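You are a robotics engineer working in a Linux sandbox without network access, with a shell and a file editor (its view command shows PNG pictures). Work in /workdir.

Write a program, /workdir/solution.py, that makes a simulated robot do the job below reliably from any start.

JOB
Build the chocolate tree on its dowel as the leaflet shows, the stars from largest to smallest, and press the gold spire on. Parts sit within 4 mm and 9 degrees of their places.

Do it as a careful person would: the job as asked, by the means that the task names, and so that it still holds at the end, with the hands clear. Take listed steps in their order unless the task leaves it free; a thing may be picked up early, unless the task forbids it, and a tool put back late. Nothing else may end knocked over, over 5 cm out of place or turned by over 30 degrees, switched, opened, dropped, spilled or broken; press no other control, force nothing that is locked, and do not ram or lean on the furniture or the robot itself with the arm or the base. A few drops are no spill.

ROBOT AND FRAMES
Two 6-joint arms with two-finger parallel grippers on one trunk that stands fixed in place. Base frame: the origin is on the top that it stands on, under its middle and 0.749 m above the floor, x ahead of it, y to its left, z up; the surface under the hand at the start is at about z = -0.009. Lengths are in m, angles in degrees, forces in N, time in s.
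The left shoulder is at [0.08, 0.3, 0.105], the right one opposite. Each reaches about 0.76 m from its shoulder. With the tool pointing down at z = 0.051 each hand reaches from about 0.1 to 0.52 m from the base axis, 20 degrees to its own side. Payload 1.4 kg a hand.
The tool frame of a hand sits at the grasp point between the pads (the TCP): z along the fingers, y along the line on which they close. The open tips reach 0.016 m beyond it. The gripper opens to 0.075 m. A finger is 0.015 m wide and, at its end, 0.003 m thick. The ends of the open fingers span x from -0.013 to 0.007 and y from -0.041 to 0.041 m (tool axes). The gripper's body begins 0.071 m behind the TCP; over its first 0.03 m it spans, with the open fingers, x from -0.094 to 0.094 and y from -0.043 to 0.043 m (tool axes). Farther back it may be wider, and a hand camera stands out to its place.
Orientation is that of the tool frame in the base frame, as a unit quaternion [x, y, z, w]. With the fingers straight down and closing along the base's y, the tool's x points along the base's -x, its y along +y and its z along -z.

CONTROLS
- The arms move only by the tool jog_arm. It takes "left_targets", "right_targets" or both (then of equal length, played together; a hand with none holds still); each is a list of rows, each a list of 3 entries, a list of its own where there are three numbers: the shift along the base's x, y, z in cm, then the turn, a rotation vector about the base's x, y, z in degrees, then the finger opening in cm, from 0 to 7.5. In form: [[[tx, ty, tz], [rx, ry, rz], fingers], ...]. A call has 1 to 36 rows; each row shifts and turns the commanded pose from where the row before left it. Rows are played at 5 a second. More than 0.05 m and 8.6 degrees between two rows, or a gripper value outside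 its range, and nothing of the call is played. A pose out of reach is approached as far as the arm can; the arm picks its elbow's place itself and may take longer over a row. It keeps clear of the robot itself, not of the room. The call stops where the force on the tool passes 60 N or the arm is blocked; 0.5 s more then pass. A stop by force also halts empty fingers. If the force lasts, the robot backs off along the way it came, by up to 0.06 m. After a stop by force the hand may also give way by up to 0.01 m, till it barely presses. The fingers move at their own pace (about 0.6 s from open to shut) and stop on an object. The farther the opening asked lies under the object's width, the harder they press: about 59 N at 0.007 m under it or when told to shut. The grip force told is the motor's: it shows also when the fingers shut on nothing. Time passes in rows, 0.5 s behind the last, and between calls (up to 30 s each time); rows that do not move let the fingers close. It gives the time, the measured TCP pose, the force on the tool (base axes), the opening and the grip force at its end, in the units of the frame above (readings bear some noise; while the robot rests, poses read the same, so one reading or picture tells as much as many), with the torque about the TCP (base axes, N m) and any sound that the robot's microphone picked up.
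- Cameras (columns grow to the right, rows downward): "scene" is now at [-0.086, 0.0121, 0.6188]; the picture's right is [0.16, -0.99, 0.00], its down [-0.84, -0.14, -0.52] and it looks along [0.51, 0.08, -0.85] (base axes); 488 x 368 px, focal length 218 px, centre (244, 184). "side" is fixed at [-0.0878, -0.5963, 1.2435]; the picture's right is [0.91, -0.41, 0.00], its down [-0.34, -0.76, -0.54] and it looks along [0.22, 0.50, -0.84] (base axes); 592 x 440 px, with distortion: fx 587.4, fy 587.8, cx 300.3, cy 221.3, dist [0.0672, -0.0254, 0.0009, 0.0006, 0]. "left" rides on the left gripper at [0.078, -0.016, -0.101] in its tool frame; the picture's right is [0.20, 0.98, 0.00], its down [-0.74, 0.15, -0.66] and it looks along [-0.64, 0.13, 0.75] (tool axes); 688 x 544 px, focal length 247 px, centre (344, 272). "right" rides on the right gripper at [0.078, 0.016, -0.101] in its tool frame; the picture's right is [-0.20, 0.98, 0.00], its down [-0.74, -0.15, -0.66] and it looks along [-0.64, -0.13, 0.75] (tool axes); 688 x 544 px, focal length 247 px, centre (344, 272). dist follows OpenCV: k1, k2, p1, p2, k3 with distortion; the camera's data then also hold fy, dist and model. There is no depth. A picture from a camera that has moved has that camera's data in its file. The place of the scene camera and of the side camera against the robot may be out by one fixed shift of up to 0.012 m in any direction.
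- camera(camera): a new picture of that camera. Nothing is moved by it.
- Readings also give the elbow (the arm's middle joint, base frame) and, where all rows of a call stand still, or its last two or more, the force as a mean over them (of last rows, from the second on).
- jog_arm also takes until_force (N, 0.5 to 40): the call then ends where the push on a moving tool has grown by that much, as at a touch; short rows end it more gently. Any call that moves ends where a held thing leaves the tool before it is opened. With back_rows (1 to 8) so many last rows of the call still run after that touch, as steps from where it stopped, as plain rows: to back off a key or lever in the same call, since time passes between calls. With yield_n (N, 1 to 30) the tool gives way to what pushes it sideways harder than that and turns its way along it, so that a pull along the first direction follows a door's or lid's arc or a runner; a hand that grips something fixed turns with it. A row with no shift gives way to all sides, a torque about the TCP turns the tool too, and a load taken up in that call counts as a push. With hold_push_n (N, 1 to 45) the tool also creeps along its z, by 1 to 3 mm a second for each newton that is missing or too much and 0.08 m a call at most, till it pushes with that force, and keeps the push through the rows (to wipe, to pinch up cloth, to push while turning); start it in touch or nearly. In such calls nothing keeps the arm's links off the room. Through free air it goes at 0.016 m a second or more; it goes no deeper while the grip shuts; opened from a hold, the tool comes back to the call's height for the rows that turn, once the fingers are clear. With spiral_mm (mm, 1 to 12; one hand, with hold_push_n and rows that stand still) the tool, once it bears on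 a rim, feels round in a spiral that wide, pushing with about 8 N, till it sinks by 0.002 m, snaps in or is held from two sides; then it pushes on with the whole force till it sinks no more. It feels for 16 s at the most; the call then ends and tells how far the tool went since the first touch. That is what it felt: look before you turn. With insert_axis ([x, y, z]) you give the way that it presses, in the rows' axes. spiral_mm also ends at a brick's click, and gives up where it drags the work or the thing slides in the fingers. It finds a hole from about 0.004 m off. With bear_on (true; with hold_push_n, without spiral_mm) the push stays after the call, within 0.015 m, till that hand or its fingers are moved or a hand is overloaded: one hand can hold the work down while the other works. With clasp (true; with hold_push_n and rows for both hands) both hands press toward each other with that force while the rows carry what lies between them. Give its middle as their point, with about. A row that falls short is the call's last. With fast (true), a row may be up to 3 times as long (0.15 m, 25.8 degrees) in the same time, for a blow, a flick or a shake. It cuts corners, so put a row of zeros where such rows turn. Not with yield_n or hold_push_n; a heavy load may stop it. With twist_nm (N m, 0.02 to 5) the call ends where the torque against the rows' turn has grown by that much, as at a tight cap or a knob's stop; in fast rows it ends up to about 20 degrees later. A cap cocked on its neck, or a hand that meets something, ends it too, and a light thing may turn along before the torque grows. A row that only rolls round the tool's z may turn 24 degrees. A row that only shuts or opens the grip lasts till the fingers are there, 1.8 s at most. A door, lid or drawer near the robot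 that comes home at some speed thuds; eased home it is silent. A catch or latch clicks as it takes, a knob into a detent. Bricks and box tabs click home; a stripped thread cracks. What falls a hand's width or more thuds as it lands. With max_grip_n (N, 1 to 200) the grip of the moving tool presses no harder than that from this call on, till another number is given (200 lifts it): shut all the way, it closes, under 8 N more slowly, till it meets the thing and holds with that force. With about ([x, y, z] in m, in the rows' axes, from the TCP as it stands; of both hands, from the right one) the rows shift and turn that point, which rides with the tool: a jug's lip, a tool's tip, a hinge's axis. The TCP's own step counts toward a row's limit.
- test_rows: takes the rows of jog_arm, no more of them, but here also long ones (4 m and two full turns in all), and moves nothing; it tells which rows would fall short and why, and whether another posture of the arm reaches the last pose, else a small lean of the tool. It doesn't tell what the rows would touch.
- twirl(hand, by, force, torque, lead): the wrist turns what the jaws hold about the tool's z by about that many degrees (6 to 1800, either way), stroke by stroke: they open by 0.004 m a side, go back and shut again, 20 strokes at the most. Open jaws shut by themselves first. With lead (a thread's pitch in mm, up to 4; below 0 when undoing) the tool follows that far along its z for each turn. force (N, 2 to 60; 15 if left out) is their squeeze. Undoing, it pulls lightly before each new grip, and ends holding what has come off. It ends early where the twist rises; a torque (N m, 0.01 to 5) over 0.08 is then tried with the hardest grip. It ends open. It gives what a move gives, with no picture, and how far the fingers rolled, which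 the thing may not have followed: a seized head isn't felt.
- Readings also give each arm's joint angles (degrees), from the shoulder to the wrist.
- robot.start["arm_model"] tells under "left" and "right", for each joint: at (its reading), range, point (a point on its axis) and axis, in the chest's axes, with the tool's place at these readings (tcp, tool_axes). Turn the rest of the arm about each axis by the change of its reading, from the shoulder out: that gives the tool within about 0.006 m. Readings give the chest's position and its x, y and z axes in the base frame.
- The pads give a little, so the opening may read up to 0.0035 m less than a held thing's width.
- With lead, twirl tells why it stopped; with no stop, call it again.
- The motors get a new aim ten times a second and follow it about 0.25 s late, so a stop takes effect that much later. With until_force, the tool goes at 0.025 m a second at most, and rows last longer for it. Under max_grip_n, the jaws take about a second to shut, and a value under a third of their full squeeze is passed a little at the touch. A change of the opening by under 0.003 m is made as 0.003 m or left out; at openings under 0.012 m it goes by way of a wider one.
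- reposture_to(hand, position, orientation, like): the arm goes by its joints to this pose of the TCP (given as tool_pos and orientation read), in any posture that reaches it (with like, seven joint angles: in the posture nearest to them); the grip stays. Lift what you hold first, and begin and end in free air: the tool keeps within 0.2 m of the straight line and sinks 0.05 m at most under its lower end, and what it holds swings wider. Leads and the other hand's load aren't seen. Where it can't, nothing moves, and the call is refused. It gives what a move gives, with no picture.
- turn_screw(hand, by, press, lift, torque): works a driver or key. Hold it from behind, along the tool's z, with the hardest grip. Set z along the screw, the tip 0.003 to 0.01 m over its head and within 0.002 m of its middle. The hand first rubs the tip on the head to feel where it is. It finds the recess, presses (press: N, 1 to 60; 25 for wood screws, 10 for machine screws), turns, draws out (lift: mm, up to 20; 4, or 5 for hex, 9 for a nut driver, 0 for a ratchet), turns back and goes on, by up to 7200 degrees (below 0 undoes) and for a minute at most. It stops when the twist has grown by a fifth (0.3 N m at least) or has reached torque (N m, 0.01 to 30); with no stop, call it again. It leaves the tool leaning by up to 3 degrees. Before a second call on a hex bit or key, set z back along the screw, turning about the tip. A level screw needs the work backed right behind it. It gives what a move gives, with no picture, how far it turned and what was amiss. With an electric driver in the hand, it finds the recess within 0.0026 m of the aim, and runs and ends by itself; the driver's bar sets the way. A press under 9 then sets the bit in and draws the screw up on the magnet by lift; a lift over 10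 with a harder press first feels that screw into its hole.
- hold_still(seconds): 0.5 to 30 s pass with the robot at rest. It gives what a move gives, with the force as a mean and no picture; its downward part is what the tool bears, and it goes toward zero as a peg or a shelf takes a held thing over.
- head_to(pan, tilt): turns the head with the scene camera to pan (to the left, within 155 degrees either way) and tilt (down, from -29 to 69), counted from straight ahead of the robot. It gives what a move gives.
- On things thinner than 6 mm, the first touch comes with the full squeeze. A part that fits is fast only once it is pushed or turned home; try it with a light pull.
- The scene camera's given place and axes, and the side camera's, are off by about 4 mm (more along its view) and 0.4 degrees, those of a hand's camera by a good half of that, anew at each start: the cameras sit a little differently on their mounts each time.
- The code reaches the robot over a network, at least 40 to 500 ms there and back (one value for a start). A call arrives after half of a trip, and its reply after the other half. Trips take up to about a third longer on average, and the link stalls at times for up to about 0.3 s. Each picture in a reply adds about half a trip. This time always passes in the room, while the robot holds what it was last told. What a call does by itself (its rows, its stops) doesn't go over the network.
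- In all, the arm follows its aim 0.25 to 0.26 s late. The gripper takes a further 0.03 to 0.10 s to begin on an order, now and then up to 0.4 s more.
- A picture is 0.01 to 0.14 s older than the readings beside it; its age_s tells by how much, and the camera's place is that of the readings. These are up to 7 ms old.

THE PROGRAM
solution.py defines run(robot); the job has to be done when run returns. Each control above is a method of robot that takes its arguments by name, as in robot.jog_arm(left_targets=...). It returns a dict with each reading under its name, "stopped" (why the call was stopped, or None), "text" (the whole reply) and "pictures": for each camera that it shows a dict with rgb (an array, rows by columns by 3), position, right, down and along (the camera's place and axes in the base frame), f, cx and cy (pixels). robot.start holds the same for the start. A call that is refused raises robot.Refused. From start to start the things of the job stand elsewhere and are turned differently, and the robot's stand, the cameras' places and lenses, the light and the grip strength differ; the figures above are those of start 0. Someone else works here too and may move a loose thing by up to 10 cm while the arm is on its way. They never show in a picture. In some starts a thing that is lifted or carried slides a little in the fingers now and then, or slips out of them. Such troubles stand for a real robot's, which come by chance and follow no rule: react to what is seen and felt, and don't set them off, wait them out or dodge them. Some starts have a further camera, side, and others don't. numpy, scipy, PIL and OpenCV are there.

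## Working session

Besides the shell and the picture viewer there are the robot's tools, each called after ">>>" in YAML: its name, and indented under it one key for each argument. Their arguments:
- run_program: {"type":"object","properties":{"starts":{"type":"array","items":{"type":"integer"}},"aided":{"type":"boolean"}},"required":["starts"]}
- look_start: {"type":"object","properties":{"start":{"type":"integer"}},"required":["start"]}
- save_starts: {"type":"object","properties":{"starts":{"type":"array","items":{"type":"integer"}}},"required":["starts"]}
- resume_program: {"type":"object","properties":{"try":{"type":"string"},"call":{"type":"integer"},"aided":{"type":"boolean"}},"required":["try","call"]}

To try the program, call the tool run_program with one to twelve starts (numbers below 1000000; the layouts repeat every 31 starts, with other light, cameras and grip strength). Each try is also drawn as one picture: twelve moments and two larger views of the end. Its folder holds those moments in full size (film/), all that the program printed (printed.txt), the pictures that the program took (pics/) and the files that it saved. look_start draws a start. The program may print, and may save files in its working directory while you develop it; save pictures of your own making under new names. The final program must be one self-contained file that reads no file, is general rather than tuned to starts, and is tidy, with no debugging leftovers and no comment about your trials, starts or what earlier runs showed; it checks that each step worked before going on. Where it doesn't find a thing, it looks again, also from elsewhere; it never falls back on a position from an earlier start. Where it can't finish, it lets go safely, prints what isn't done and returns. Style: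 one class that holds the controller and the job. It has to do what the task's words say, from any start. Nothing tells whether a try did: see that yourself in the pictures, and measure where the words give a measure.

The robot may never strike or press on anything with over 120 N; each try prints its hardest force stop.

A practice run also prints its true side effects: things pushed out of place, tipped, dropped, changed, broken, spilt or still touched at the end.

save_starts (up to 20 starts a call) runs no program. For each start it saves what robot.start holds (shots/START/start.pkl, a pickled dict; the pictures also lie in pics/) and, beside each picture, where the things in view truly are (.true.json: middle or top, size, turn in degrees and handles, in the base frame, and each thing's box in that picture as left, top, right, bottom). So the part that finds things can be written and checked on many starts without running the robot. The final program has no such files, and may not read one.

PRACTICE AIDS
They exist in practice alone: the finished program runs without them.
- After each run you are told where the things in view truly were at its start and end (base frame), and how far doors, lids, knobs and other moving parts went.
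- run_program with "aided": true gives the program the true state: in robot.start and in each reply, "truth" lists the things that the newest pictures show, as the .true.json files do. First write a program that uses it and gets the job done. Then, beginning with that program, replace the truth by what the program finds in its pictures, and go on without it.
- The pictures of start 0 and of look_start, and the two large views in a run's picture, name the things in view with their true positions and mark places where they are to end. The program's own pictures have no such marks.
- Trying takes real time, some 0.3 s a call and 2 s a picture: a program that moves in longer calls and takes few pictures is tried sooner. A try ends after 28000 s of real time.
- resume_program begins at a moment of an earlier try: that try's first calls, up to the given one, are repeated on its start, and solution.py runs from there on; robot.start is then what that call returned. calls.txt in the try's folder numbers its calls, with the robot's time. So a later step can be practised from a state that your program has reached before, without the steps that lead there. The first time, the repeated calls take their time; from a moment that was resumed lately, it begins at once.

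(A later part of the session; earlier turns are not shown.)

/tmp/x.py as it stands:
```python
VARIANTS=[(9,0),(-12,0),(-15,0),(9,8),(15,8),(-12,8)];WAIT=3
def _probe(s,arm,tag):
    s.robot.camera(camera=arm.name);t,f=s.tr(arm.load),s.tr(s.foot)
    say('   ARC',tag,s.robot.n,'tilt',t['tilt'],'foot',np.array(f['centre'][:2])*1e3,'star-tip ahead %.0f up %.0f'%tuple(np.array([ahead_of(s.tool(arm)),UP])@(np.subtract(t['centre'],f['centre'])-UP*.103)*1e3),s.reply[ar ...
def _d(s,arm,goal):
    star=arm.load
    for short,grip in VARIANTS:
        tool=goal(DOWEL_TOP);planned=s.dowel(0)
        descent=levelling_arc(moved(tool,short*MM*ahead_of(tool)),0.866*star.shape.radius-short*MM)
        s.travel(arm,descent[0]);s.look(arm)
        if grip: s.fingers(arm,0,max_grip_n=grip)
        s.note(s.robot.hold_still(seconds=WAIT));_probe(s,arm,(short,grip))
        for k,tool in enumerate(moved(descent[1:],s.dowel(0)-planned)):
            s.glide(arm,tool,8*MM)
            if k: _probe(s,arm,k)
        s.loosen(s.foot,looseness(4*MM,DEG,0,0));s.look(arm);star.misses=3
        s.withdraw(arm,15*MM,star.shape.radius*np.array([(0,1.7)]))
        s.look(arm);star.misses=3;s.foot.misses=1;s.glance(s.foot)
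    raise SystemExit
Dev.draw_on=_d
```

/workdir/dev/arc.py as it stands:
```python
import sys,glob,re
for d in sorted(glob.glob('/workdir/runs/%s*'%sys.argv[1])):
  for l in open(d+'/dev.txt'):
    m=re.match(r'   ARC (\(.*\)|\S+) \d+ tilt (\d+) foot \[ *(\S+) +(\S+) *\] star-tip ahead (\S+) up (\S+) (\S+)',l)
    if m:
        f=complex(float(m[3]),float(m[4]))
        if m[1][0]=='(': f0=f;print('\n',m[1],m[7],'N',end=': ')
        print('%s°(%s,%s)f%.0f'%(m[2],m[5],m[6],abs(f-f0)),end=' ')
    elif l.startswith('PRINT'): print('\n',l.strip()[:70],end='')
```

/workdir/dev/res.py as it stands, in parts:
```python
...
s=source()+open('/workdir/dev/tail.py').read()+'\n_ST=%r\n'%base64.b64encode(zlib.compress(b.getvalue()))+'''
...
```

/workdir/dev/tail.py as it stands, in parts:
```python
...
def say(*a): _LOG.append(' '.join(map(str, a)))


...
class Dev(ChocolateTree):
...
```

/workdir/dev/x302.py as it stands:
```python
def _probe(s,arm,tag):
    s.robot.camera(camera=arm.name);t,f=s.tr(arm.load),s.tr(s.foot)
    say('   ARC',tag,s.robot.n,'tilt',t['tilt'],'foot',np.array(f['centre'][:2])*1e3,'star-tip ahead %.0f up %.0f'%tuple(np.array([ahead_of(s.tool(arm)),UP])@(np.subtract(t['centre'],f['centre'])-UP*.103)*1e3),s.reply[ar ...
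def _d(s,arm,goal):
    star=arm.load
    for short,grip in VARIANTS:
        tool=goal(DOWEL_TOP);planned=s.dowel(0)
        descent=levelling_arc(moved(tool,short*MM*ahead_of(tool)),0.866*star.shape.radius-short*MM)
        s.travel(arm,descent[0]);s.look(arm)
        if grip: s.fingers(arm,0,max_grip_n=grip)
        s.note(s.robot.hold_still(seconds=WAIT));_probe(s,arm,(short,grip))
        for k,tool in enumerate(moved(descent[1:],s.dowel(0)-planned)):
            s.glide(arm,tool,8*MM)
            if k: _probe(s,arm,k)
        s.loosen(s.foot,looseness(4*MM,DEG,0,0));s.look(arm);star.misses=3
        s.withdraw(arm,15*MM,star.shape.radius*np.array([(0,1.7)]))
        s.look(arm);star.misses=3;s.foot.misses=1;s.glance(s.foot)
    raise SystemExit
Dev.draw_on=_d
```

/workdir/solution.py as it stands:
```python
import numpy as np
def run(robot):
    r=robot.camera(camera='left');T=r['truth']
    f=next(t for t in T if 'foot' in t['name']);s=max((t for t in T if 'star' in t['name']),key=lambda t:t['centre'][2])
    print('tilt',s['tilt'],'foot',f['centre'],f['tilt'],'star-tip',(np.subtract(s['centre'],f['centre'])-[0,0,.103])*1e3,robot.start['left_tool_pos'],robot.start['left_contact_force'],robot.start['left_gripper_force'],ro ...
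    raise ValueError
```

```bash
cd /workdir/dev && sed -i 's/for short,grip in VARIANTS:/for short,grip,stride in VARIANTS:/; s/s.glide(arm,tool,8\*MM)/s.glide(arm,tool,stride*MM)/; s/_probe(s,arm,(short,grip))/_probe(s,arm,(short,grip,stride))/' x302.py && cat >> x302.py <<'E'
_fg=Dev.forget
def _f(s,th):
    if any(a.load is th for a in s.arms.values()): say('PRINT lost');raise SystemExit
    _fg(s,th)
Dev.forget=_f
E
(echo "VARIANTS=[(9,0,1),(12,0,1),(9,0,1),(9,8,8),(12,8,8)];WAIT=1"; cat x302.py) > /tmp/x.py; python res.py 080_start301 340 /tmp/x.py
```

```text
(no output)
```

>>> resume_program:
  try: "080_start301"
  call: 340
  aided: true

```text
start 301: the program ran to its end; ended at 571 s after 97 calls; force stops 0; side effects: none; picture: runs/087_start301/film.png
truly, at the start (base frame, m): marble tree foot middle [0.382, 0.022, 0.095], turned -174.0 degrees; chocolate trunk middle [0.252, 0.269, 0.005], turned -28.0 degrees; chocolate star middle [0.512, -0.312, -0.002], turned -172.0 degrees; white chocolate ring middle [0.28, 0.162, -0.001], turned -9.0 degrees; chocolate star middle [0.385, 0.205, -0.002], turned 72.0 degrees; white chocolate ring middle [0.273, -0.19, -0.001], turned 112.0 degrees; chocolate star middle [0.288, 0.39, -0.002], turned 157.0 degrees; white chocolate ring middle [0.346, -0.269, -0.001], turned 16.0 degrees; chocolate star middle [0.431, -0.189, -0.002], turned 174.0 degrees; white chocolate ring middle [0.108, -0.109, -0.001], turned 145.0 degrees; chocolate star middle [0.079, 0.157, -0.002], turned -82.0 degrees; white chocolate ring middle [0.478, 0.318, -0.001], turned 86.0 degrees; chocolate star middle [0.396, -0.413, -0.002], turned 55.0 degrees; gold spire middle [0.159, 0.047, 0.006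], turned -143.0 degrees; chocolate tree leaflet middle [0.611, 0.385, 0.125], turned -86.0 degrees
truly, at the end (base frame, m): marble tree foot middle [0.318, 0.095, 0.095], turned -174.0 degrees; chocolate trunk middle [0.318, 0.095, 0.029], turned -66.0 degrees; chocolate star middle [0.318, 0.095, 0.048], turned -117.0 degrees; white chocolate ring middle [0.318, 0.095, 0.061], turned -48.0 degrees; chocolate star middle [0.222, 0.188, -0.002], turned 62.0 degrees; white chocolate ring middle [0.273, -0.19, -0.001], turned 112.0 degrees; chocolate star middle [0.284, 0.469, -0.002], turned 158.0 degrees; white chocolate ring middle [0.346, -0.269, -0.001], turned 16.0 degrees; chocolate star middle [0.431, -0.189, -0.002], turned 174.0 degrees; white chocolate ring middle [0.108, -0.109, -0.001], turned 145.0 degrees; chocolate star middle [0.079, 0.157, -0.002], turned -82.0 degrees; white chocolate ring middle [0.478, 0.318, -0.001], turned 86.0 degrees; chocolate star middle [0.396, -0.413, -0.002], turned 55.0 degrees; gold spire middle [0.159, 0.047, 0.006], turned -143.0 degrees
stack 3 snapped False calls 95 pics 42 clock 570.5 cpu 5
```

```bash
cd /workdir/dev && python arc.py 087; (echo "VARIANTS=[(9,8,8),(12,8,8),(9,8,3),(12,8,3)];WAIT=1"; cat x302.py) > /tmp/x.py; python res.py 080_start301 340 /tmp/x.py
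```

```text
 (9, 0, 1) 16.9 N: 51°(70,21)f0 51°(22,5)f0 52°(11,0)f0 50°(9,1)f1 45°(4,0)f1 22°(1,0)f4 10°(1,-4)f3 
 (12, 0, 1) 17.2 N: 91°(36,9)f0 78°(11,-7)f3 76°(12,-10)f17 76°(13,-14)f26 76°(15,-22)f37 76°(17,-32)f43 76°(16,-38)f46 
 (9, 0, 1) 16.8 N: 77°(49,9)f0 75°(9,-2)f0 71°(8,-2)f6 64°(15,-11)f23 64°(18,-17)f31 64°(21,-27)f42 64°(21,-37)f45 
 (9, 8, 8) 8.7 N: 80°(47,8)f0 74°(8,-2)f0 65°(7,-1)f0 52°(7,1)f1 24°(11,4)f1 12°(8,6)f1 5°(5,7)f1 
 PRINT lost
```

>>> resume_program:
  try: "080_start301"
  call: 340
  aided: true

```text
start 301: the program ran to its end; ended at 410 s after 25 calls; force stops 0; side effects: none; picture: runs/088_start301/film.png
truly, at the start (base frame, m): marble tree foot middle [0.382, 0.022, 0.095], turned -174.0 degrees; chocolate trunk middle [0.252, 0.269, 0.005], turned -28.0 degrees; chocolate star middle [0.512, -0.312, -0.002], turned -172.0 degrees; white chocolate ring middle [0.28, 0.162, -0.001], turned -9.0 degrees; chocolate star middle [0.385, 0.205, -0.002], turned 72.0 degrees; white chocolate ring middle [0.273, -0.19, -0.001], turned 112.0 degrees; chocolate star middle [0.288, 0.39, -0.002], turned 157.0 degrees; white chocolate ring middle [0.346, -0.269, -0.001], turned 16.0 degrees; chocolate star middle [0.431, -0.189, -0.002], turned 174.0 degrees; white chocolate ring middle [0.108, -0.109, -0.001], turned 145.0 degrees; chocolate star middle [0.079, 0.157, -0.002], turned -82.0 degrees; white chocolate ring middle [0.478, 0.318, -0.001], turned 86.0 degrees; chocolate star middle [0.396, -0.413, -0.002], turned 55.0 degrees; gold spire middle [0.159, 0.047, 0.006], turned -143.0 degrees; chocolate tree leaflet middle [0.611, 0.385, 0.125], turned -86.0 degrees
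truly, at the end (base frame, m): marble tree foot middle [0.383, 0.025, 0.095], turned -174.0 degrees; chocolate trunk middle [0.383, 0.025, 0.029], turned -63.0 degrees; chocolate star middle [0.384, 0.024, 0.048], turned -108.0 degrees; white chocolate ring middle [0.384, 0.025, 0.061], turned -43.0 degrees; chocolate star middle [0.207, -0.012, -0.002], turned 46.0 degrees; white chocolate ring middle [0.273, -0.19, -0.001], turned 112.0 degrees; chocolate star middle [0.284, 0.469, -0.002], turned 158.0 degrees; white chocolate ring middle [0.346, -0.269, -0.001], turned 16.0 degrees; chocolate star middle [0.431, -0.189, -0.002], turned 174.0 degrees; white chocolate ring middle [0.108, -0.109, -0.001], turned 145.0 degrees; chocolate star middle [0.079, 0.157, -0.002], turned -82.0 degrees; white chocolate ring middle [0.478, 0.318, -0.001], turned 86.0 degrees; chocolate star middle [0.396, -0.413, -0.002], turned 55.0 degrees; gold spire middle [0.159, 0.047, 0.006], turned -143.0 degrees
stack 3 snapped False calls 23 pics 9 clock 409.5 cpu 1
```

```bash
cd /workdir/dev && python arc.py 088; (echo "VARIANTS=[(-16,0,2),(-16,0,2),(-16,0,2),(-16,0,2)];WAIT=1"; cat x302.py) > /tmp/x.py; python res.py 080_start301 340 /tmp/x.py
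```

```text
 (9, 8, 8) 7.1 N: 92°(37,12)f0 70°(10,-2)f1 63°(7,-1)f1 48°(8,1)f1 25°(9,4)f1 14°(9,6)f1 4°(6,7)f1 
 PRINT lost
```

>>> resume_program:
  try: "080_start301"
  call: 340
  aided: true

```text
start 301: the program ran to its end; ended at 511 s after 70 calls; force stops 0; side effects: none; picture: runs/089_start301/film.png
truly, at the start (base frame, m): marble tree foot middle [0.382, 0.022, 0.095], turned -174.0 degrees; chocolate trunk middle [0.252, 0.269, 0.005], turned -28.0 degrees; chocolate star middle [0.512, -0.312, -0.002], turned -172.0 degrees; white chocolate ring middle [0.28, 0.162, -0.001], turned -9.0 degrees; chocolate star middle [0.385, 0.205, -0.002], turned 72.0 degrees; white chocolate ring middle [0.273, -0.19, -0.001], turned 112.0 degrees; chocolate star middle [0.288, 0.39, -0.002], turned 157.0 degrees; white chocolate ring middle [0.346, -0.269, -0.001], turned 16.0 degrees; chocolate star middle [0.431, -0.189, -0.002], turned 174.0 degrees; white chocolate ring middle [0.108, -0.109, -0.001], turned 145.0 degrees; chocolate star middle [0.079, 0.157, -0.002], turned -82.0 degrees; white chocolate ring middle [0.478, 0.318, -0.001], turned 86.0 degrees; chocolate star middle [0.396, -0.413, -0.002], turned 55.0 degrees; gold spire middle [0.159, 0.047, 0.006], turned -143.0 degrees; chocolate tree leaflet middle [0.611, 0.385, 0.125], turned -86.0 degrees
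truly, at the end (base frame, m): marble tree foot middle [0.382, 0.026, 0.095], turned -174.0 degrees; chocolate trunk middle [0.382, 0.026, 0.029], turned -67.0 degrees; chocolate star middle [0.382, 0.026, 0.048], turned -128.0 degrees; white chocolate ring middle [0.382, 0.026, 0.061], turned -87.0 degrees; chocolate star middle [0.276, 0.078, 0.011], turned 108.0 degrees; white chocolate ring middle [0.273, -0.19, -0.001], turned 112.0 degrees; chocolate star middle [0.284, 0.469, -0.002], turned 158.0 degrees; white chocolate ring middle [0.346, -0.269, -0.001], turned 16.0 degrees; chocolate star middle [0.431, -0.189, -0.002], turned 174.0 degrees; white chocolate ring middle [0.108, -0.109, -0.001], turned 145.0 degrees; chocolate star middle [0.079, 0.157, -0.002], turned -82.0 degrees; white chocolate ring middle [0.478, 0.318, -0.001], turned 86.0 degrees; chocolate star middle [0.396, -0.413, -0.002], turned 55.0 degrees; gold spire middle [0.159, 0.047, 0.006], turned -143.0 degrees
stack 3 snapped False calls 68 pics 31 clock 511.0 cpu 4
```

```bash
cd /workdir/dev && python arc.py 089
```

```text
 (-16, 0, 2) 16.9 N: 52°(69,42)f0 51°(15,26)f0 51°(-2,24)f0 49°(-6,19)f2 31°(-10,15)f3 15°(-14,11)f3 1°(-17,6)f3 
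 (-16, 0, 2) 16.7 N: 93°(34,34)f0 72°(3,18)f0 57°(-4,22)f0 43°(-7,18)f0 27°(-12,15)f0 15°(-15,12)f0 8°(-23,5)f0 
 (-16, 0, 2) 16.5 N: 34°(76,51)f0 34°(24,33)f0 33°(7,28)f0 33°(-6,21)f0 31°(-10,15)f0 12°(-15,11)f0 9°(-23,3)f0 
 PRINT lost
```

```bash
cd /workdir && grep -c " draw_on " runs/*/dev.txt | grep -v ":0" | tr '\n' ' '; echo; grep -c "drooped" runs/*/dev.txt | grep -v ":0" | tr '\n' ' '; echo; for f in runs/0[4-7]*/dev.txt; do t=$(grep "  tight" $f | tail -1 | awk '{printf "%.0f", $5}'); [ -n "$t" ] && [ "$t" -lt 25 ] && echo -n "${f:5:12}:$t "; done
```

```text
runs/058_start227/dev.txt:1 runs/060_start227/dev.txt:3 runs/077_start285/dev.txt:99 runs/078_start227/dev.txt:6 runs/078_start290/dev.txt:1 runs/080_start301/dev.txt:4 runs/081_start301/dev.txt:3 
runs/031_start16/dev.txt:1 runs/049_start227/dev.txt:3 runs/056_start227/dev.txt:1 runs/057_start227/dev.txt:2 runs/058_start227/dev.txt:1 runs/059_start227/dev.txt:1 runs/060_start227/dev.txt:1 runs/067_start253/dev.txt:2 runs/077_start283/dev.txt:2 runs/078_start227/dev.txt:2 runs/078_start283/dev.txt:2 runs/078_start290/dev.txt:1 runs/080_start301/dev.txt:1 
049_start215:11 049_start227:10 052_start227:9 056_start227:12 057_start227:9 058_start227:12 059_start227:12 060_start227:10 062_start233:9 062_start237:22 065_start233:9 066_start233:9 067_start242:9 074_start256:12 075_start273:20 075_start275:17 077_start278:18 077_start279:18 077_start285:17 078_start227:9 078_start285:18 078_start289:17 078_start290:18 078_start291:22 078_start293:18 078_start296:22 
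```

```bash
cd /workdir; ls; ls src dev | head -150; wc -l src/*.py; grep -n "def " src/e_job.py
```

```text
__pycache__
dev
pics
runs
shots
solution.py
src
start0
v
dev:
007_start11.state
007_start25.state
007_start4.state
007_start8.state
arc.py
band.py
base.py
bias.py
body.py
brief.py
calib.py
common.py
crop.py
dry.py
dry2.py
dry3.py
e1.py
e13.py
e14.py
e15.py
e16.py
e17.py
e2.py
e3.py
e4.py
e5.py
e6.py
ed.py
errfit.py
errfit2.py
final_079.py
fing.py
fing2.py
first.py
gaps.py
gaps2.py
gl.py
ik.py
keep.pkl
kin.py
lay.py
lay.txt
lead.py
logs.py
map.py
merits.py
mk.sh
mkexp.py
moves.py
near.py
params.pkl
plot.py
pr.py
pr2.py
pr3.py
recall.py
rect.py
replay.py
res.py
shape.py
sheet.py
slides.py
slips.py
sp.py
sp2.py
src_018
src_029
src_031
src_037
src_049
src_062
src_067
src_075
src_078
stiff.py
sw.py
t1.py
t19.py
t2.py
t29.py
t29b.py
t3.py
t39.py
t4.py
t5.py
t6.py
t7.py
t8.py
t9.py
tail.py
tall.py
tg.py
tg2.py
tint.py
tri.py
vis0.py
why.py
x1.py
x10.py
x11.py
x12.py
x2.py
x256.py
x257.py
x258.py
x259.py
x3.py
x301.py
x302.py
x4.py
x5.py
x6.py
x7.py
x8.py
x9.py
y1.py
y2.py
y3.py
y4.py
y5.py
y9.py
z1.py
z2.py
z3.py
z4.py
z5.py

src:
a_head.py
b_mind.py
c_move.py
d_plan.py
e_job.py
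   688 src/a_head.py
   447 src/b_mind.py
   346 src/c_move.py
   202 src/d_plan.py
   466 src/e_job.py
  2149 total
4:    def confirm(self, arm, thing):
12:    def confirm_tree(self, planned, *viewers):
21:    def grasp(self, arm, part):
31:    def tighten(self, arm, star):
34:        def width():
48:    def take_over(self, arm, part, held):
55:    def take(self, part, way):
59:        def goal(lift):
84:    def pick(self, part, way):
97:    def check_load(self, arm, mate=None):
103:    def well_held(self, part):
108:    def hangs(self, part):
111:    def hold(self, part):
115:    def put_down(self, arm, spots=()):
126:        def goal(lift):
142:    def roomy(self, arm, tool):
147:    def lay(self, arm, tool):
158:    def nudge(self, part):
171:    def offset(self, part):
175:    def thread(self, arm):
180:        def goal(height):
199:    def bring(self, arm, tool, tolerance=0.5 * MM, tries=5):
205:    def set_on(self, arm, goal):
236:    def draw_on(self, arm, goal):
260:    def entered(self, part, *viewers):
269:    def seat_on_dowel(self, part, yaw, doubt):
277:    def leave_on_dowel(self, arm):
286:    def seek(self, part):
301:    def askew(self, part):
305:    def true_up(self, star):
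322:    def withdraw(self, arm, lift=3 * MM, ways=((0.06, 0.05), (0.06, 0.02), (0.04, 0.02), (0.02, 0.05))):
332:    def press(self):
337:        def tip():
340:        def goal(lift):
343:        def confirm_spire():
372:    def next_part(self, name):
377:    def add(self, name):
402:    def get_bearings(self):
415:    def attempt(self, step, *arguments):
424:    def advance(self, tries):
439:    def done(self):
442:    def finish(self):
455:    def run(self):
465:def run(robot):
```

```bash
cd /workdir; cat src/e_job.py
```

```text
    # ------------------------------------------------------------ the steps of the job

    def confirm(self, arm, thing):
        """Looks at a thing from where the arm is; raises if it isn't there."""
        if id(thing) not in self.look(arm).fits:
            if thing.holder is self.table:
                thing.misses += 1
                self.inspect(arm, thing, 2)
            raise RuntimeError(f"the {thing.name} isn't where it was")

    def confirm_tree(self, planned, *viewers):
        """Looks at the tree and gives the views; raises if it isn't seen on the place that was planned with."""
        views = [self.look(arm) for arm in viewers if arm]
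        if not any(id(thing) in view.fits for view in views for thing in [self.foot] + self.stack):
            self.foot.misses += 1
        if self.foot.misses or norm(self.dowel(0) - planned) > 15 * MM:
            raise RuntimeError("the tree isn't where it was")
        return views

    def grasp(self, arm, part):
        """Shuts the fingers on a part; tells whether they found it as wide as it is."""
        self.fingers(arm, 0, max_grip_n=GENTLE)
        for _ in range(4):
            gap = arm.gap
            self.fingers(arm, 0)
            if gap - arm.gap < 0.5 * MM:
                break
        return -8 * MM < arm.gap - grip_width(part.name) < (9 if part.name == "spire" else 3) * MM

    def tighten(self, arm, star):
        """A star juts out and needs a firm grip, which is built up for as long as the chocolate doesn't give."""

        def width():
            return arm.gap + PAD_GIVE * self.reply[arm.name + "_gripper_force"]

        whole, force = width(), GENTLE + 2
        while force < self.firmness * (1 if self.limp(star) else 1 + star.droops / 4):
            self.fingers(arm, 0, max_grip_n=1.07 * force)
            if whole - width() > 0.55 * MM:
                self.fingers(arm, 0, max_grip_n=force)
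                star.shape = squashed(star.shape, self.held_pose(star)[1, :3], 1 - width() / whole)
                self.firmness = min(self.firmness, 0.9 * force)
                break
            force *= 1.07
        arm.held_gap = arm.gap

    def take_over(self, arm, part, held):
        """Notes a part as held; the fingers have centred it, and may have turned it if it lay askew."""
        skew = abs(held[1, 2])
        held[1, 3] = 0
        arm.load, arm.held_gap = part, arm.gap
        self.assign(part, arm, held, [MM, 0.5 * MM, MM, DEG + skew / 3, 1.5 * DEG, DEG + skew / 2])

    def take(self, part, way):
        """Brings the fingers down round a part and shuts them."""
        arm, name = way.arm, part.name

        def goal(lift):
            return self.grip_at(part, self.pose(part), lift, way.heading, way.tilt)

        arm.opening = way.opening
        self.travel(arm, goal(way.hover))
        planned = goal(0)
        self.confirm(arm, part)
        room = self.clearance(arm, self.solve(arm, goal(0))[None], arm.opening, None, [part], False)[0]
        if norm(goal(0)[:3, 3] - planned[:3, 3]) > 15 * MM or room < 0:
            raise RuntimeError(f"things have moved round the {name}")
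        above = (25 * MM if name == "spire" else part.shape.height) + 3 * MM
        self.glide(arm, goal(above))
        self.settle(arm, goal(above), MM)
        self.confirm(arm, part)
        self.settle(arm, goal(above))
        self.glide(arm, goal(MM), 8 * MM)
        self.settle(arm, goal(0), 0.8 * MM, tries=3)
        held = inverse(self.tool(arm)) @ self.pose(part)
        if self.tool(arm)[2, 3] > goal(5 * MM)[2, 3] or not self.grasp(arm, part):
            self.fingers(arm, way.opening)
            self.glide(arm, goal(way.hover))
            self.loosen(part, self.leeway(part) / 2)
            raise self.snag(arm, arm.q, f"got no grip on the {name}")
        self.take_over(arm, part, held)

    def pick(self, part, way):
        """Takes a part up; a star that droops is set straight back, to be taken in a better way."""
        arm = way.arm
        self.take(part, way)
        if part.name in STARS:
            self.tighten(arm, part)
        tool = self.rise(arm, way.hover)
        self.check_load(arm)
        if self.hangs(part) and not self.limp(part):
            part.droops += 1
            self.lay(arm, tool)
            raise RuntimeError(f"the {part.name} drooped in the fingers")

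    def check_load(self, arm, mate=None):
        """Looks at the part in the fingers; a star that no camera sees there has drooped."""
        seen = any(id(arm.load) in self.look(viewer).fits for viewer in (arm, mate) if viewer)
        if not seen and arm.load.name in STARS:
            arm.load.misses += 2

    def well_held(self, part):
        """Whether a part in the fingers is still seen, and much as it was taken."""
        slide = self.state[part.error.at]
        return part.misses < 2 and norm(slide[:3]) < 15 * MM and norm(slide[3:]) < 14 * DEG

    def hangs(self, part):
        return part.name in STARS and not self.well_held(part)

    def hold(self, part):
        """A part's pose in the fingers; one that has swung is turned back by what it is laid on."""
        return self.held_pose(part) if self.well_held(part) else part.rest

    def put_down(self, arm, spots=()):
        """Lays the held part on the table, on one of some spots or else on the best that is free."""
        part, known, options = arm.load, {}, []
        for spot in list(spots) + list(self.free_spots(part)[:60]):
            options.append((*self.relay(arm, part, self.hold(part), spot, known), spot))
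            cost, heading, spot = min(options, key=lambda option: option[0])
            if cost < (20 if len(options) > 8 or len(options) == len(spots) else 0):
                break
        if cost == np.inf:
            raise RuntimeError(f"no spot is free for the {part.name}")

        def goal(lift):
            return resting_pose(part.name, self.hold(part), spot + (self.level() + lift) * UP, heading)

        descent = [goal(HOVER + 20 * MM * (not self.well_held(part)))]
        if self.hangs(part):
            descent = levelling_arc(goal(0), 1.7 * part.shape.radius)[:-1]
        tree_known = not self.foot.misses
        self.travel(arm, descent[0])
        self.loosen(part, CREEP)
        self.look(arm)
        if tree_known and self.foot.misses or not self.roomy(arm, goal(0)):
            raise RuntimeError(f"the spot for the {part.name} isn't free")
        for tool in descent[1:]:
            self.glide(arm, tool)
        self.lay(arm, goal(0.3 * MM))

    def roomy(self, arm, tool):
        """Whether there is room to open the fingers round their load at a pose."""
        opening = open_width(arm.load.name)
        return self.clearance(arm, self.solve(arm, tool)[None], opening, arm.load, (), False)[0] > 2 * MM

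    def lay(self, arm, tool):
        """Lowers the tool to a pose that has its load on the table, and leaves that there."""
        self.glide(arm, moved(tool, 5 * MM * UP))
        self.settle(arm, tool, MM, tries=3)
        part, arm.load = arm.load, None
        rest = at_rest(part.name, self.tool(arm) @ self.hold(part))
        self.assign(part, self.table, rest, looseness(2 * MM, 3 * DEG * has_yaw(part.name, rest)))
        self.fingers(arm, open_width(part.name))
        self.glide(arm, moved(self.tool(arm), 0.6 * HOVER * UP))
        self.confirm(arm, part)

    def nudge(self, part):
        """Slides a part that can't be gripped where it lies a little way over the table."""
        arm, tool, stroke = self.nudging(part)
        self.fingers(arm, 0, max_grip_n=FIRM)
        self.travel(arm, moved(tool, HOVER * UP))
        self.confirm(arm, part)
        self.glide(arm, moved(tool, 3 * MM * UP))
        self.settle(arm, tool, MM, tries=3)
        self.glide(arm, moved(tool, stroke), 4 * MM)
        self.forget(part)
        self.glide(arm, moved(tool, 0.8 * stroke))
        self.rise(arm, HOVER)

    def offset(self, part):
        """Where a held part's hole is, from the dowel's tip."""
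        return self.pose(part)[:3, 3] - self.dowel(DOWEL_TOP)

    def thread(self, arm):
        """Sets the held part on the dowel, lowers it and lets it go."""
        part, self.snapped = arm.load, False
        _, first, last = self.threading(arm, part, self.hold(part))

        def goal(height):
            held = self.hold(part)
            tool = upright_pose(held, self.dowel(height), last, self.due_yaw(part.name))
            twist = np.interp(height, [self.lowest(part, held), entry_height(part.name)], [0, first - last])
            return tool @ held @ frame(axes=turn(twist * UP)) @ inverse(held)

        if not (self.draw_on if self.hangs(part) else self.set_on)(arm, goal):
            part.misses, part.droops = part.misses + 2, part.droops + 1
            self.withdraw(arm, 15 * MM, part.shape.radius * np.array([(0, 1.7), (1, 1.3), (1.9, 0)]))
            raise RuntimeError(f"the {part.name} didn't go onto the dowel")
        self.assign(part, arm, self.held_pose(part), CREEP)
        lowest = max(self.seat() + 1.5 * MM, self.lowest(part, self.hold(part)))
        now = DOWEL_TOP + self.offset(part)[2]
        for height in np.linspace(now, lowest, int(max(now - lowest, 0) / (30 * MM)) + 2)[1:]:
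            self.bring(arm, goal(height), 1.2 * MM, 2)
            if DOWEL_TOP + self.offset(part)[2] > height + 5 * MM:
                break
        self.leave_on_dowel(arm)

    def bring(self, arm, tool, tolerance=0.5 * MM, tries=5):
        """Takes the tool to a pose nearby, with the hole of its load going straight."""
        hole = self.hold(arm.load)[:3, 3]
        self.glide(arm, tool, 10 * MM, hole)
        self.settle(arm, tool, tolerance, hole, tries)

    def set_on(self, arm, goal):
        """Brings a part's hole down over the dowel's tip, watched from two sides; tells whether it is on."""
        part, planned, above = arm.load, self.dowel(0), DOWEL_TOP + 4 * MM
        self.travel(arm, goal(DOWEL_TOP + APPROACH))
        self.loosen(part, self.leeway(part))
        self.confirm_tree(planned, arm)
        mate = self.watch(arm)
        self.loosen(part, CREEP)
        self.check_load(arm, mate)
        if not self.well_held(part):
            return False
        allowance = 0 * UP
        for _ in range(5):
            for _ in range(4):
                self.bring(arm, goal(above))
                self.loosen(part, CREEP)
                self.confirm_tree(planned, arm, mate)
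                if not self.well_held(part):
                    return False
                if norm(self.offset(part)[:2]) < 1.2 * MM and norm(self.pose(part)[:2, 2]) < 3 * DEG:
                    break
            self.settle(arm, moved(goal(above), allowance), 0.5 * MM, self.hold(part)[:3, 3])
            self.glide(arm, moved(goal(entry_height(part.name)), allowance), 4 * MM)
            if self.entered(part, arm, mate):
                return True
            # The next try aims a little against the way that this one went astray.
            astray = self.offset(part) * [1, 1, 0]
            allowance = 0.6 * allowance - astray * min(0.6, 1.6 * MM / norm(astray))
            self.loosen(part, self.leeway(part) / 2)
        return False

    def draw_on(self, arm, goal):
        """Lays a hanging star level on the dowel's tip and draws its hole over that; tells whether it is on."""
        star, planned, tool, short = arm.load, self.dowel(0), goal(DOWEL_TOP), 9 * MM
        descent = levelling_arc(moved(tool, short * ahead_of(tool)), 0.866 * star.shape.radius - short)
        self.travel(arm, descent[0])
        self.confirm_tree(planned, arm)
        if self.well_held(star):
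            return self.set_on(arm, goal)
        for tool in moved(descent[1:], self.dowel(0) - planned):
            self.glide(arm, tool, 8 * MM)
        self.assign(star, arm, star.rest, self.leeway(star) * [1, 1, 1, 0, 0, 0])
        pivot = np.r_[np.cross(np.eye(3), star.rest[:3, 3] - PADS).T, np.eye(3)]
        for count, short in enumerate(np.arange(4, -7, -1.5) * MM):
            ways = pivot * ([1, 6, 1] if count else [5, 5, 5]) * DEG
            self.cov[star.error.at, star.error.at] += ways @ ways.T
            if id(star) in self.look(arm).fits and self.offset(star)[2] < -4.5 * MM:
                held = inverse(self.tool(arm)) @ moved(self.pose(star), self.offset(star) * [-1, -1, 0])
                self.assign(star, arm, swing(upright_tilt(star.rest) - upright_tilt(held)) @ held, CREEP)
                return True
            tool = moved(self.tool(arm), short * ahead_of(tool) - self.offset(star) * [1, 1, 0])
            self.glide(arm, tool, 2 * MM)
            self.settle(arm, tool, tries=3)
        return False

    def entered(self, part, *viewers):
        """Whether a held part is seen to have the dowel's tip in its hole; the spire's hole is a tight one."""
        self.loosen(part, 2 * CREEP)
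        self.loosen(self.foot, looseness(0.7 * MM, 0, 0, 0))
        seen = [id(part) in self.look(arm).fits for arm in viewers if arm]
        *aside, height = self.offset(part)
        centred = norm(aside) < max(3 * MM, -0.7 * height)
        return any(seen) and centred and height < (-0.7 if part.name == "spire" else -3.5) * MM

    def seat_on_dowel(self, part, yaw, doubt):
        """Notes a part as lying on the others on the dowel."""
        loose = part.name == "spire"
        axes = turn((yaw - heading_of(self.pose(self.foot)[:3, 0])) * UP)
        self.assign(part, self.foot, frame((self.seat() + 2 * MM * loose) * UP, axes),
                    looseness(0.3 * MM, doubt, (0.3 + loose) * MM, (0.3 + loose) * DEG))
        self.stack.append(part)

    def leave_on_dowel(self, arm):
        part, arm.load = arm.load, None
        self.seat_on_dowel(part, heading_of(self.pose(part)[:3, 0]), 3 * DEG)
        self.fingers(arm, open_width(part.name))
        self.loosen(self.foot, looseness(1.5 * MM, DEG, 0, 0))
        self.withdraw(arm)
        if id(part) not in self.look(arm).fits:
            self.forget(self.stack.pop())

    def seek(self, part):
        """Looks for a part that was last seen at the dowel: on the tree, and else on the table."""
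        for arm in sorted(self.arms.values(), key=lambda a: norm(self.tool(a)[:3, 3] - self.dowel(self.seat()))):
            if arm.opening == 0:
                self.fingers(arm, open_width(part.name))
                self.withdraw(arm)
            self.seat_on_dowel(part, self.due_yaw(part.name) or 0, 10 * DEG)
            if self.inspect(arm, part):
                self.stray = None
                return
            self.forget(self.stack.pop())
            self.park(arm)
        if not self.search(lambda: part.holder, 5):
            raise RuntimeError(f"the {part.name} is seen neither on the tree nor on the table")

    def askew(self, part):
        due = self.due_yaw(part.name)
        return due is not None and abs(wrap(yaw_of(self.pose(part)) - due, 60 * DEG)) > 5 * DEG

    def true_up(self, star):
        """Takes the topmost star by two tips again and turns it to its yaw."""
        self.park_both()
        ways = self.grips(star, self.pose(star), 0.6 * HOVER)
        if not ways:
            raise RuntimeError(f"the {star.name} can't be reached on the tree")
        way = min(ways, key=lambda w: w.cost + ((w.tilt - 40 * DEG) / (20 * DEG)) ** 2 + self.rng.uniform(0, 0.3))
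        self.take(star, way)
        held = self.held_pose(self.stack.pop())
        tool = upright_pose(held, self.dowel(self.seat() + 1.5 * MM), way.heading, self.due_yaw(star.name))
        try:
            self.glide(way.arm, tool, 4 * MM, held[:3, 3])
            self.settle(way.arm, tool, 1.2 * MM, held[:3, 3], 2)
        finally:
            if way.arm.load:
                self.leave_on_dowel(way.arm)

    def withdraw(self, arm, lift=3 * MM, ways=((0.06, 0.05), (0.06, 0.02), (0.04, 0.02), (0.02, 0.05))):
        """Lifts a hand a little and takes it away from the tree, by the first free one of some ways back and up."""
        self.glide(arm, moved(self.tool(arm), lift * UP))
        tool = self.tool(arm)
        for back, rise in ways:
            shift = rise * UP - back * ahead_of(tool)
            q = self.solve(arm, moved(tool, shift))
            if joint_room(q) > 2 * DEG and self.clearance(arm, q[None], arm.opening, None, [self.foot])[0] > 3 * MM:
                return self.glide(arm, moved(tool, shift))

    def press(self):
        """Lays the flat of a finger on the spire's tip and bears down, ever harder, until it snaps on."""
        spire = self.stack[-1]
        self.park_both()

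        def tip():
            return apply(self.pose(spire), spire.shape.height * UP[None])[0]

        def goal(lift):
            return pressing_pose(tip() + lift * UP, heading)

        def confirm_spire():
            if id(spire) not in self.look(arm).fits or norm(self.dowel(0) - planned) > 15 * MM:
                self.park(arm)
                self.foot.misses += 1
                self.forget(self.stack.pop())
                raise RuntimeError("the spire isn't where it was")

        planned, (arm, heading) = self.dowel(0), self.pressing(tip())
        self.fingers(arm, 0, max_grip_n=40)
        self.travel(arm, goal(APPROACH))
        confirm_spire()
        self.glide(arm, goal(6 * MM), 8 * MM)
        self.settle(arm, goal(6 * MM), MM, FLAT)
        self.look(arm)
        self.settle(arm, goal(6 * MM), MM, FLAT)
        self.glide(arm, goal(0), 3 * MM)
        rest, lead = arm.aim, press_lead(arm.side, arm.q)
        try:
            for force in np.arange(4, PRESS + 1, 4):
                self.drive(arm, [rest + force * lead] * 2)
                if self.snapped or self.reply[arm.name + "_contact_force"][2] > 52:
                    break
        finally:
            self.drive(arm, arm.aim + np.outer(eased(10), rest - 5 * lead - arm.aim))
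            self.glide(arm, goal(APPROACH))
        self.loosen(spire, looseness(0, 0, 2 * MM, DEG))
        self.loosen(self.foot, looseness(1.5 * MM, DEG, 0, 0))
        confirm_spire()

    def next_part(self, name):
        """The part of a kind that lies nearest to the tree, if one is known."""
        parts = [part for part in self.loose() if part.name == name]
        return min(parts, key=lambda t: norm(self.pose(t)[:3, 3] - self.dowel(0)), default=None)

    def add(self, name):
        """One try at getting a part nearer to its place on the tree."""
        arm = next((arm for arm in self.arms.values() if arm.load), None)
        spots = []
        if arm is None:
            part = self.search(lambda: self.next_part(name))
            if part is None:
                # It may lie askew or have been taken for another part, so all are made out afresh.
                self.fallen.add(name)
                for other in self.loose():
                    self.forget(other)
                raise RuntimeError(f"the {name} can't be found")
            self.park_both()
            way = self.plan(part)
            if way is None:
                return self.nudge(part)
            arm, spots = way.arm, way.spots
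            self.pick(part, way)
        part = arm.load
        fit = (self.well_held(part) or self.limp(part)) and self.threading(arm, part, self.hold(part))[0] < np.inf
        if spots or not fit:
            self.put_down(arm, spots)
        else:
            self.thread(arm)

    def get_bearings(self):
        """Finds the foot, calibrates both arms on it, and finds the parts."""
        self.overview(self.leaflet)
        self.overview(self.foot)
        self.territory.append(self.dowel(0))
        self.park_both()
        for arm in self.arms.values():
            for _ in range(10):
                if len(arm.views) < 6:
                    self.survey(self.survey_options(arm))
            self.park(arm)
        self.search(lambda: len(self.known()) == len(self.things), 8)

    def attempt(self, step, *arguments):
        """Does a step; tells whether it went without trouble."""
        try:
            step(*arguments)
            return True
        except (RuntimeError, self.robot.Refused) as trouble:
            print(f"Trouble: {trouble}.")
            return False

    def advance(self, tries):
        """One more try at the next step of the job."""
        if self.foot.misses:
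            self.park_both()
            self.overview(self.foot)
        if self.stray and self.stray.holder is None:
            return self.seek(self.stray)
        self.stray = None
        if self.stack and tries < 4 and self.askew(self.stack[-1]) and not any(a.load for a in self.arms.values()):
            self.true_up(self.stack[-1])
        elif len(self.stack) < len(ORDER):
            self.add(ORDER[len(self.stack)])
        else:
            self.press()

    def done(self):
        return len(self.stack) == len(ORDER) and self.snapped

    def finish(self):
        """Lays down what is still held, clears the hands and tells what is left to do."""
        for arm in self.arms.values():
            for _ in range(3):
                if arm.load is not None:
                    self.attempt(self.put_down, arm)
            if len(arm.views):
                self.attempt(self.park, arm)
        if len(self.stack) < len(ORDER):
            print("Not done: these parts aren't on the tree:", ", ".join(ORDER[len(self.stack):]))
        elif not self.snapped:
            print("Not done: the spire is on the dowel, but hasn't snapped home.")

    def run(self):
        if any(self.attempt(self.get_bearings) for _ in range(3)):
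            tries = height = 0
            while not self.done() and tries < 12:
                self.attempt(self.advance, tries)
                tries = 0 if len(self.stack) > height else tries + 1
                height = max(height, len(self.stack))
        self.finish()


def run(robot):
    ChocolateTree(robot).run()
```

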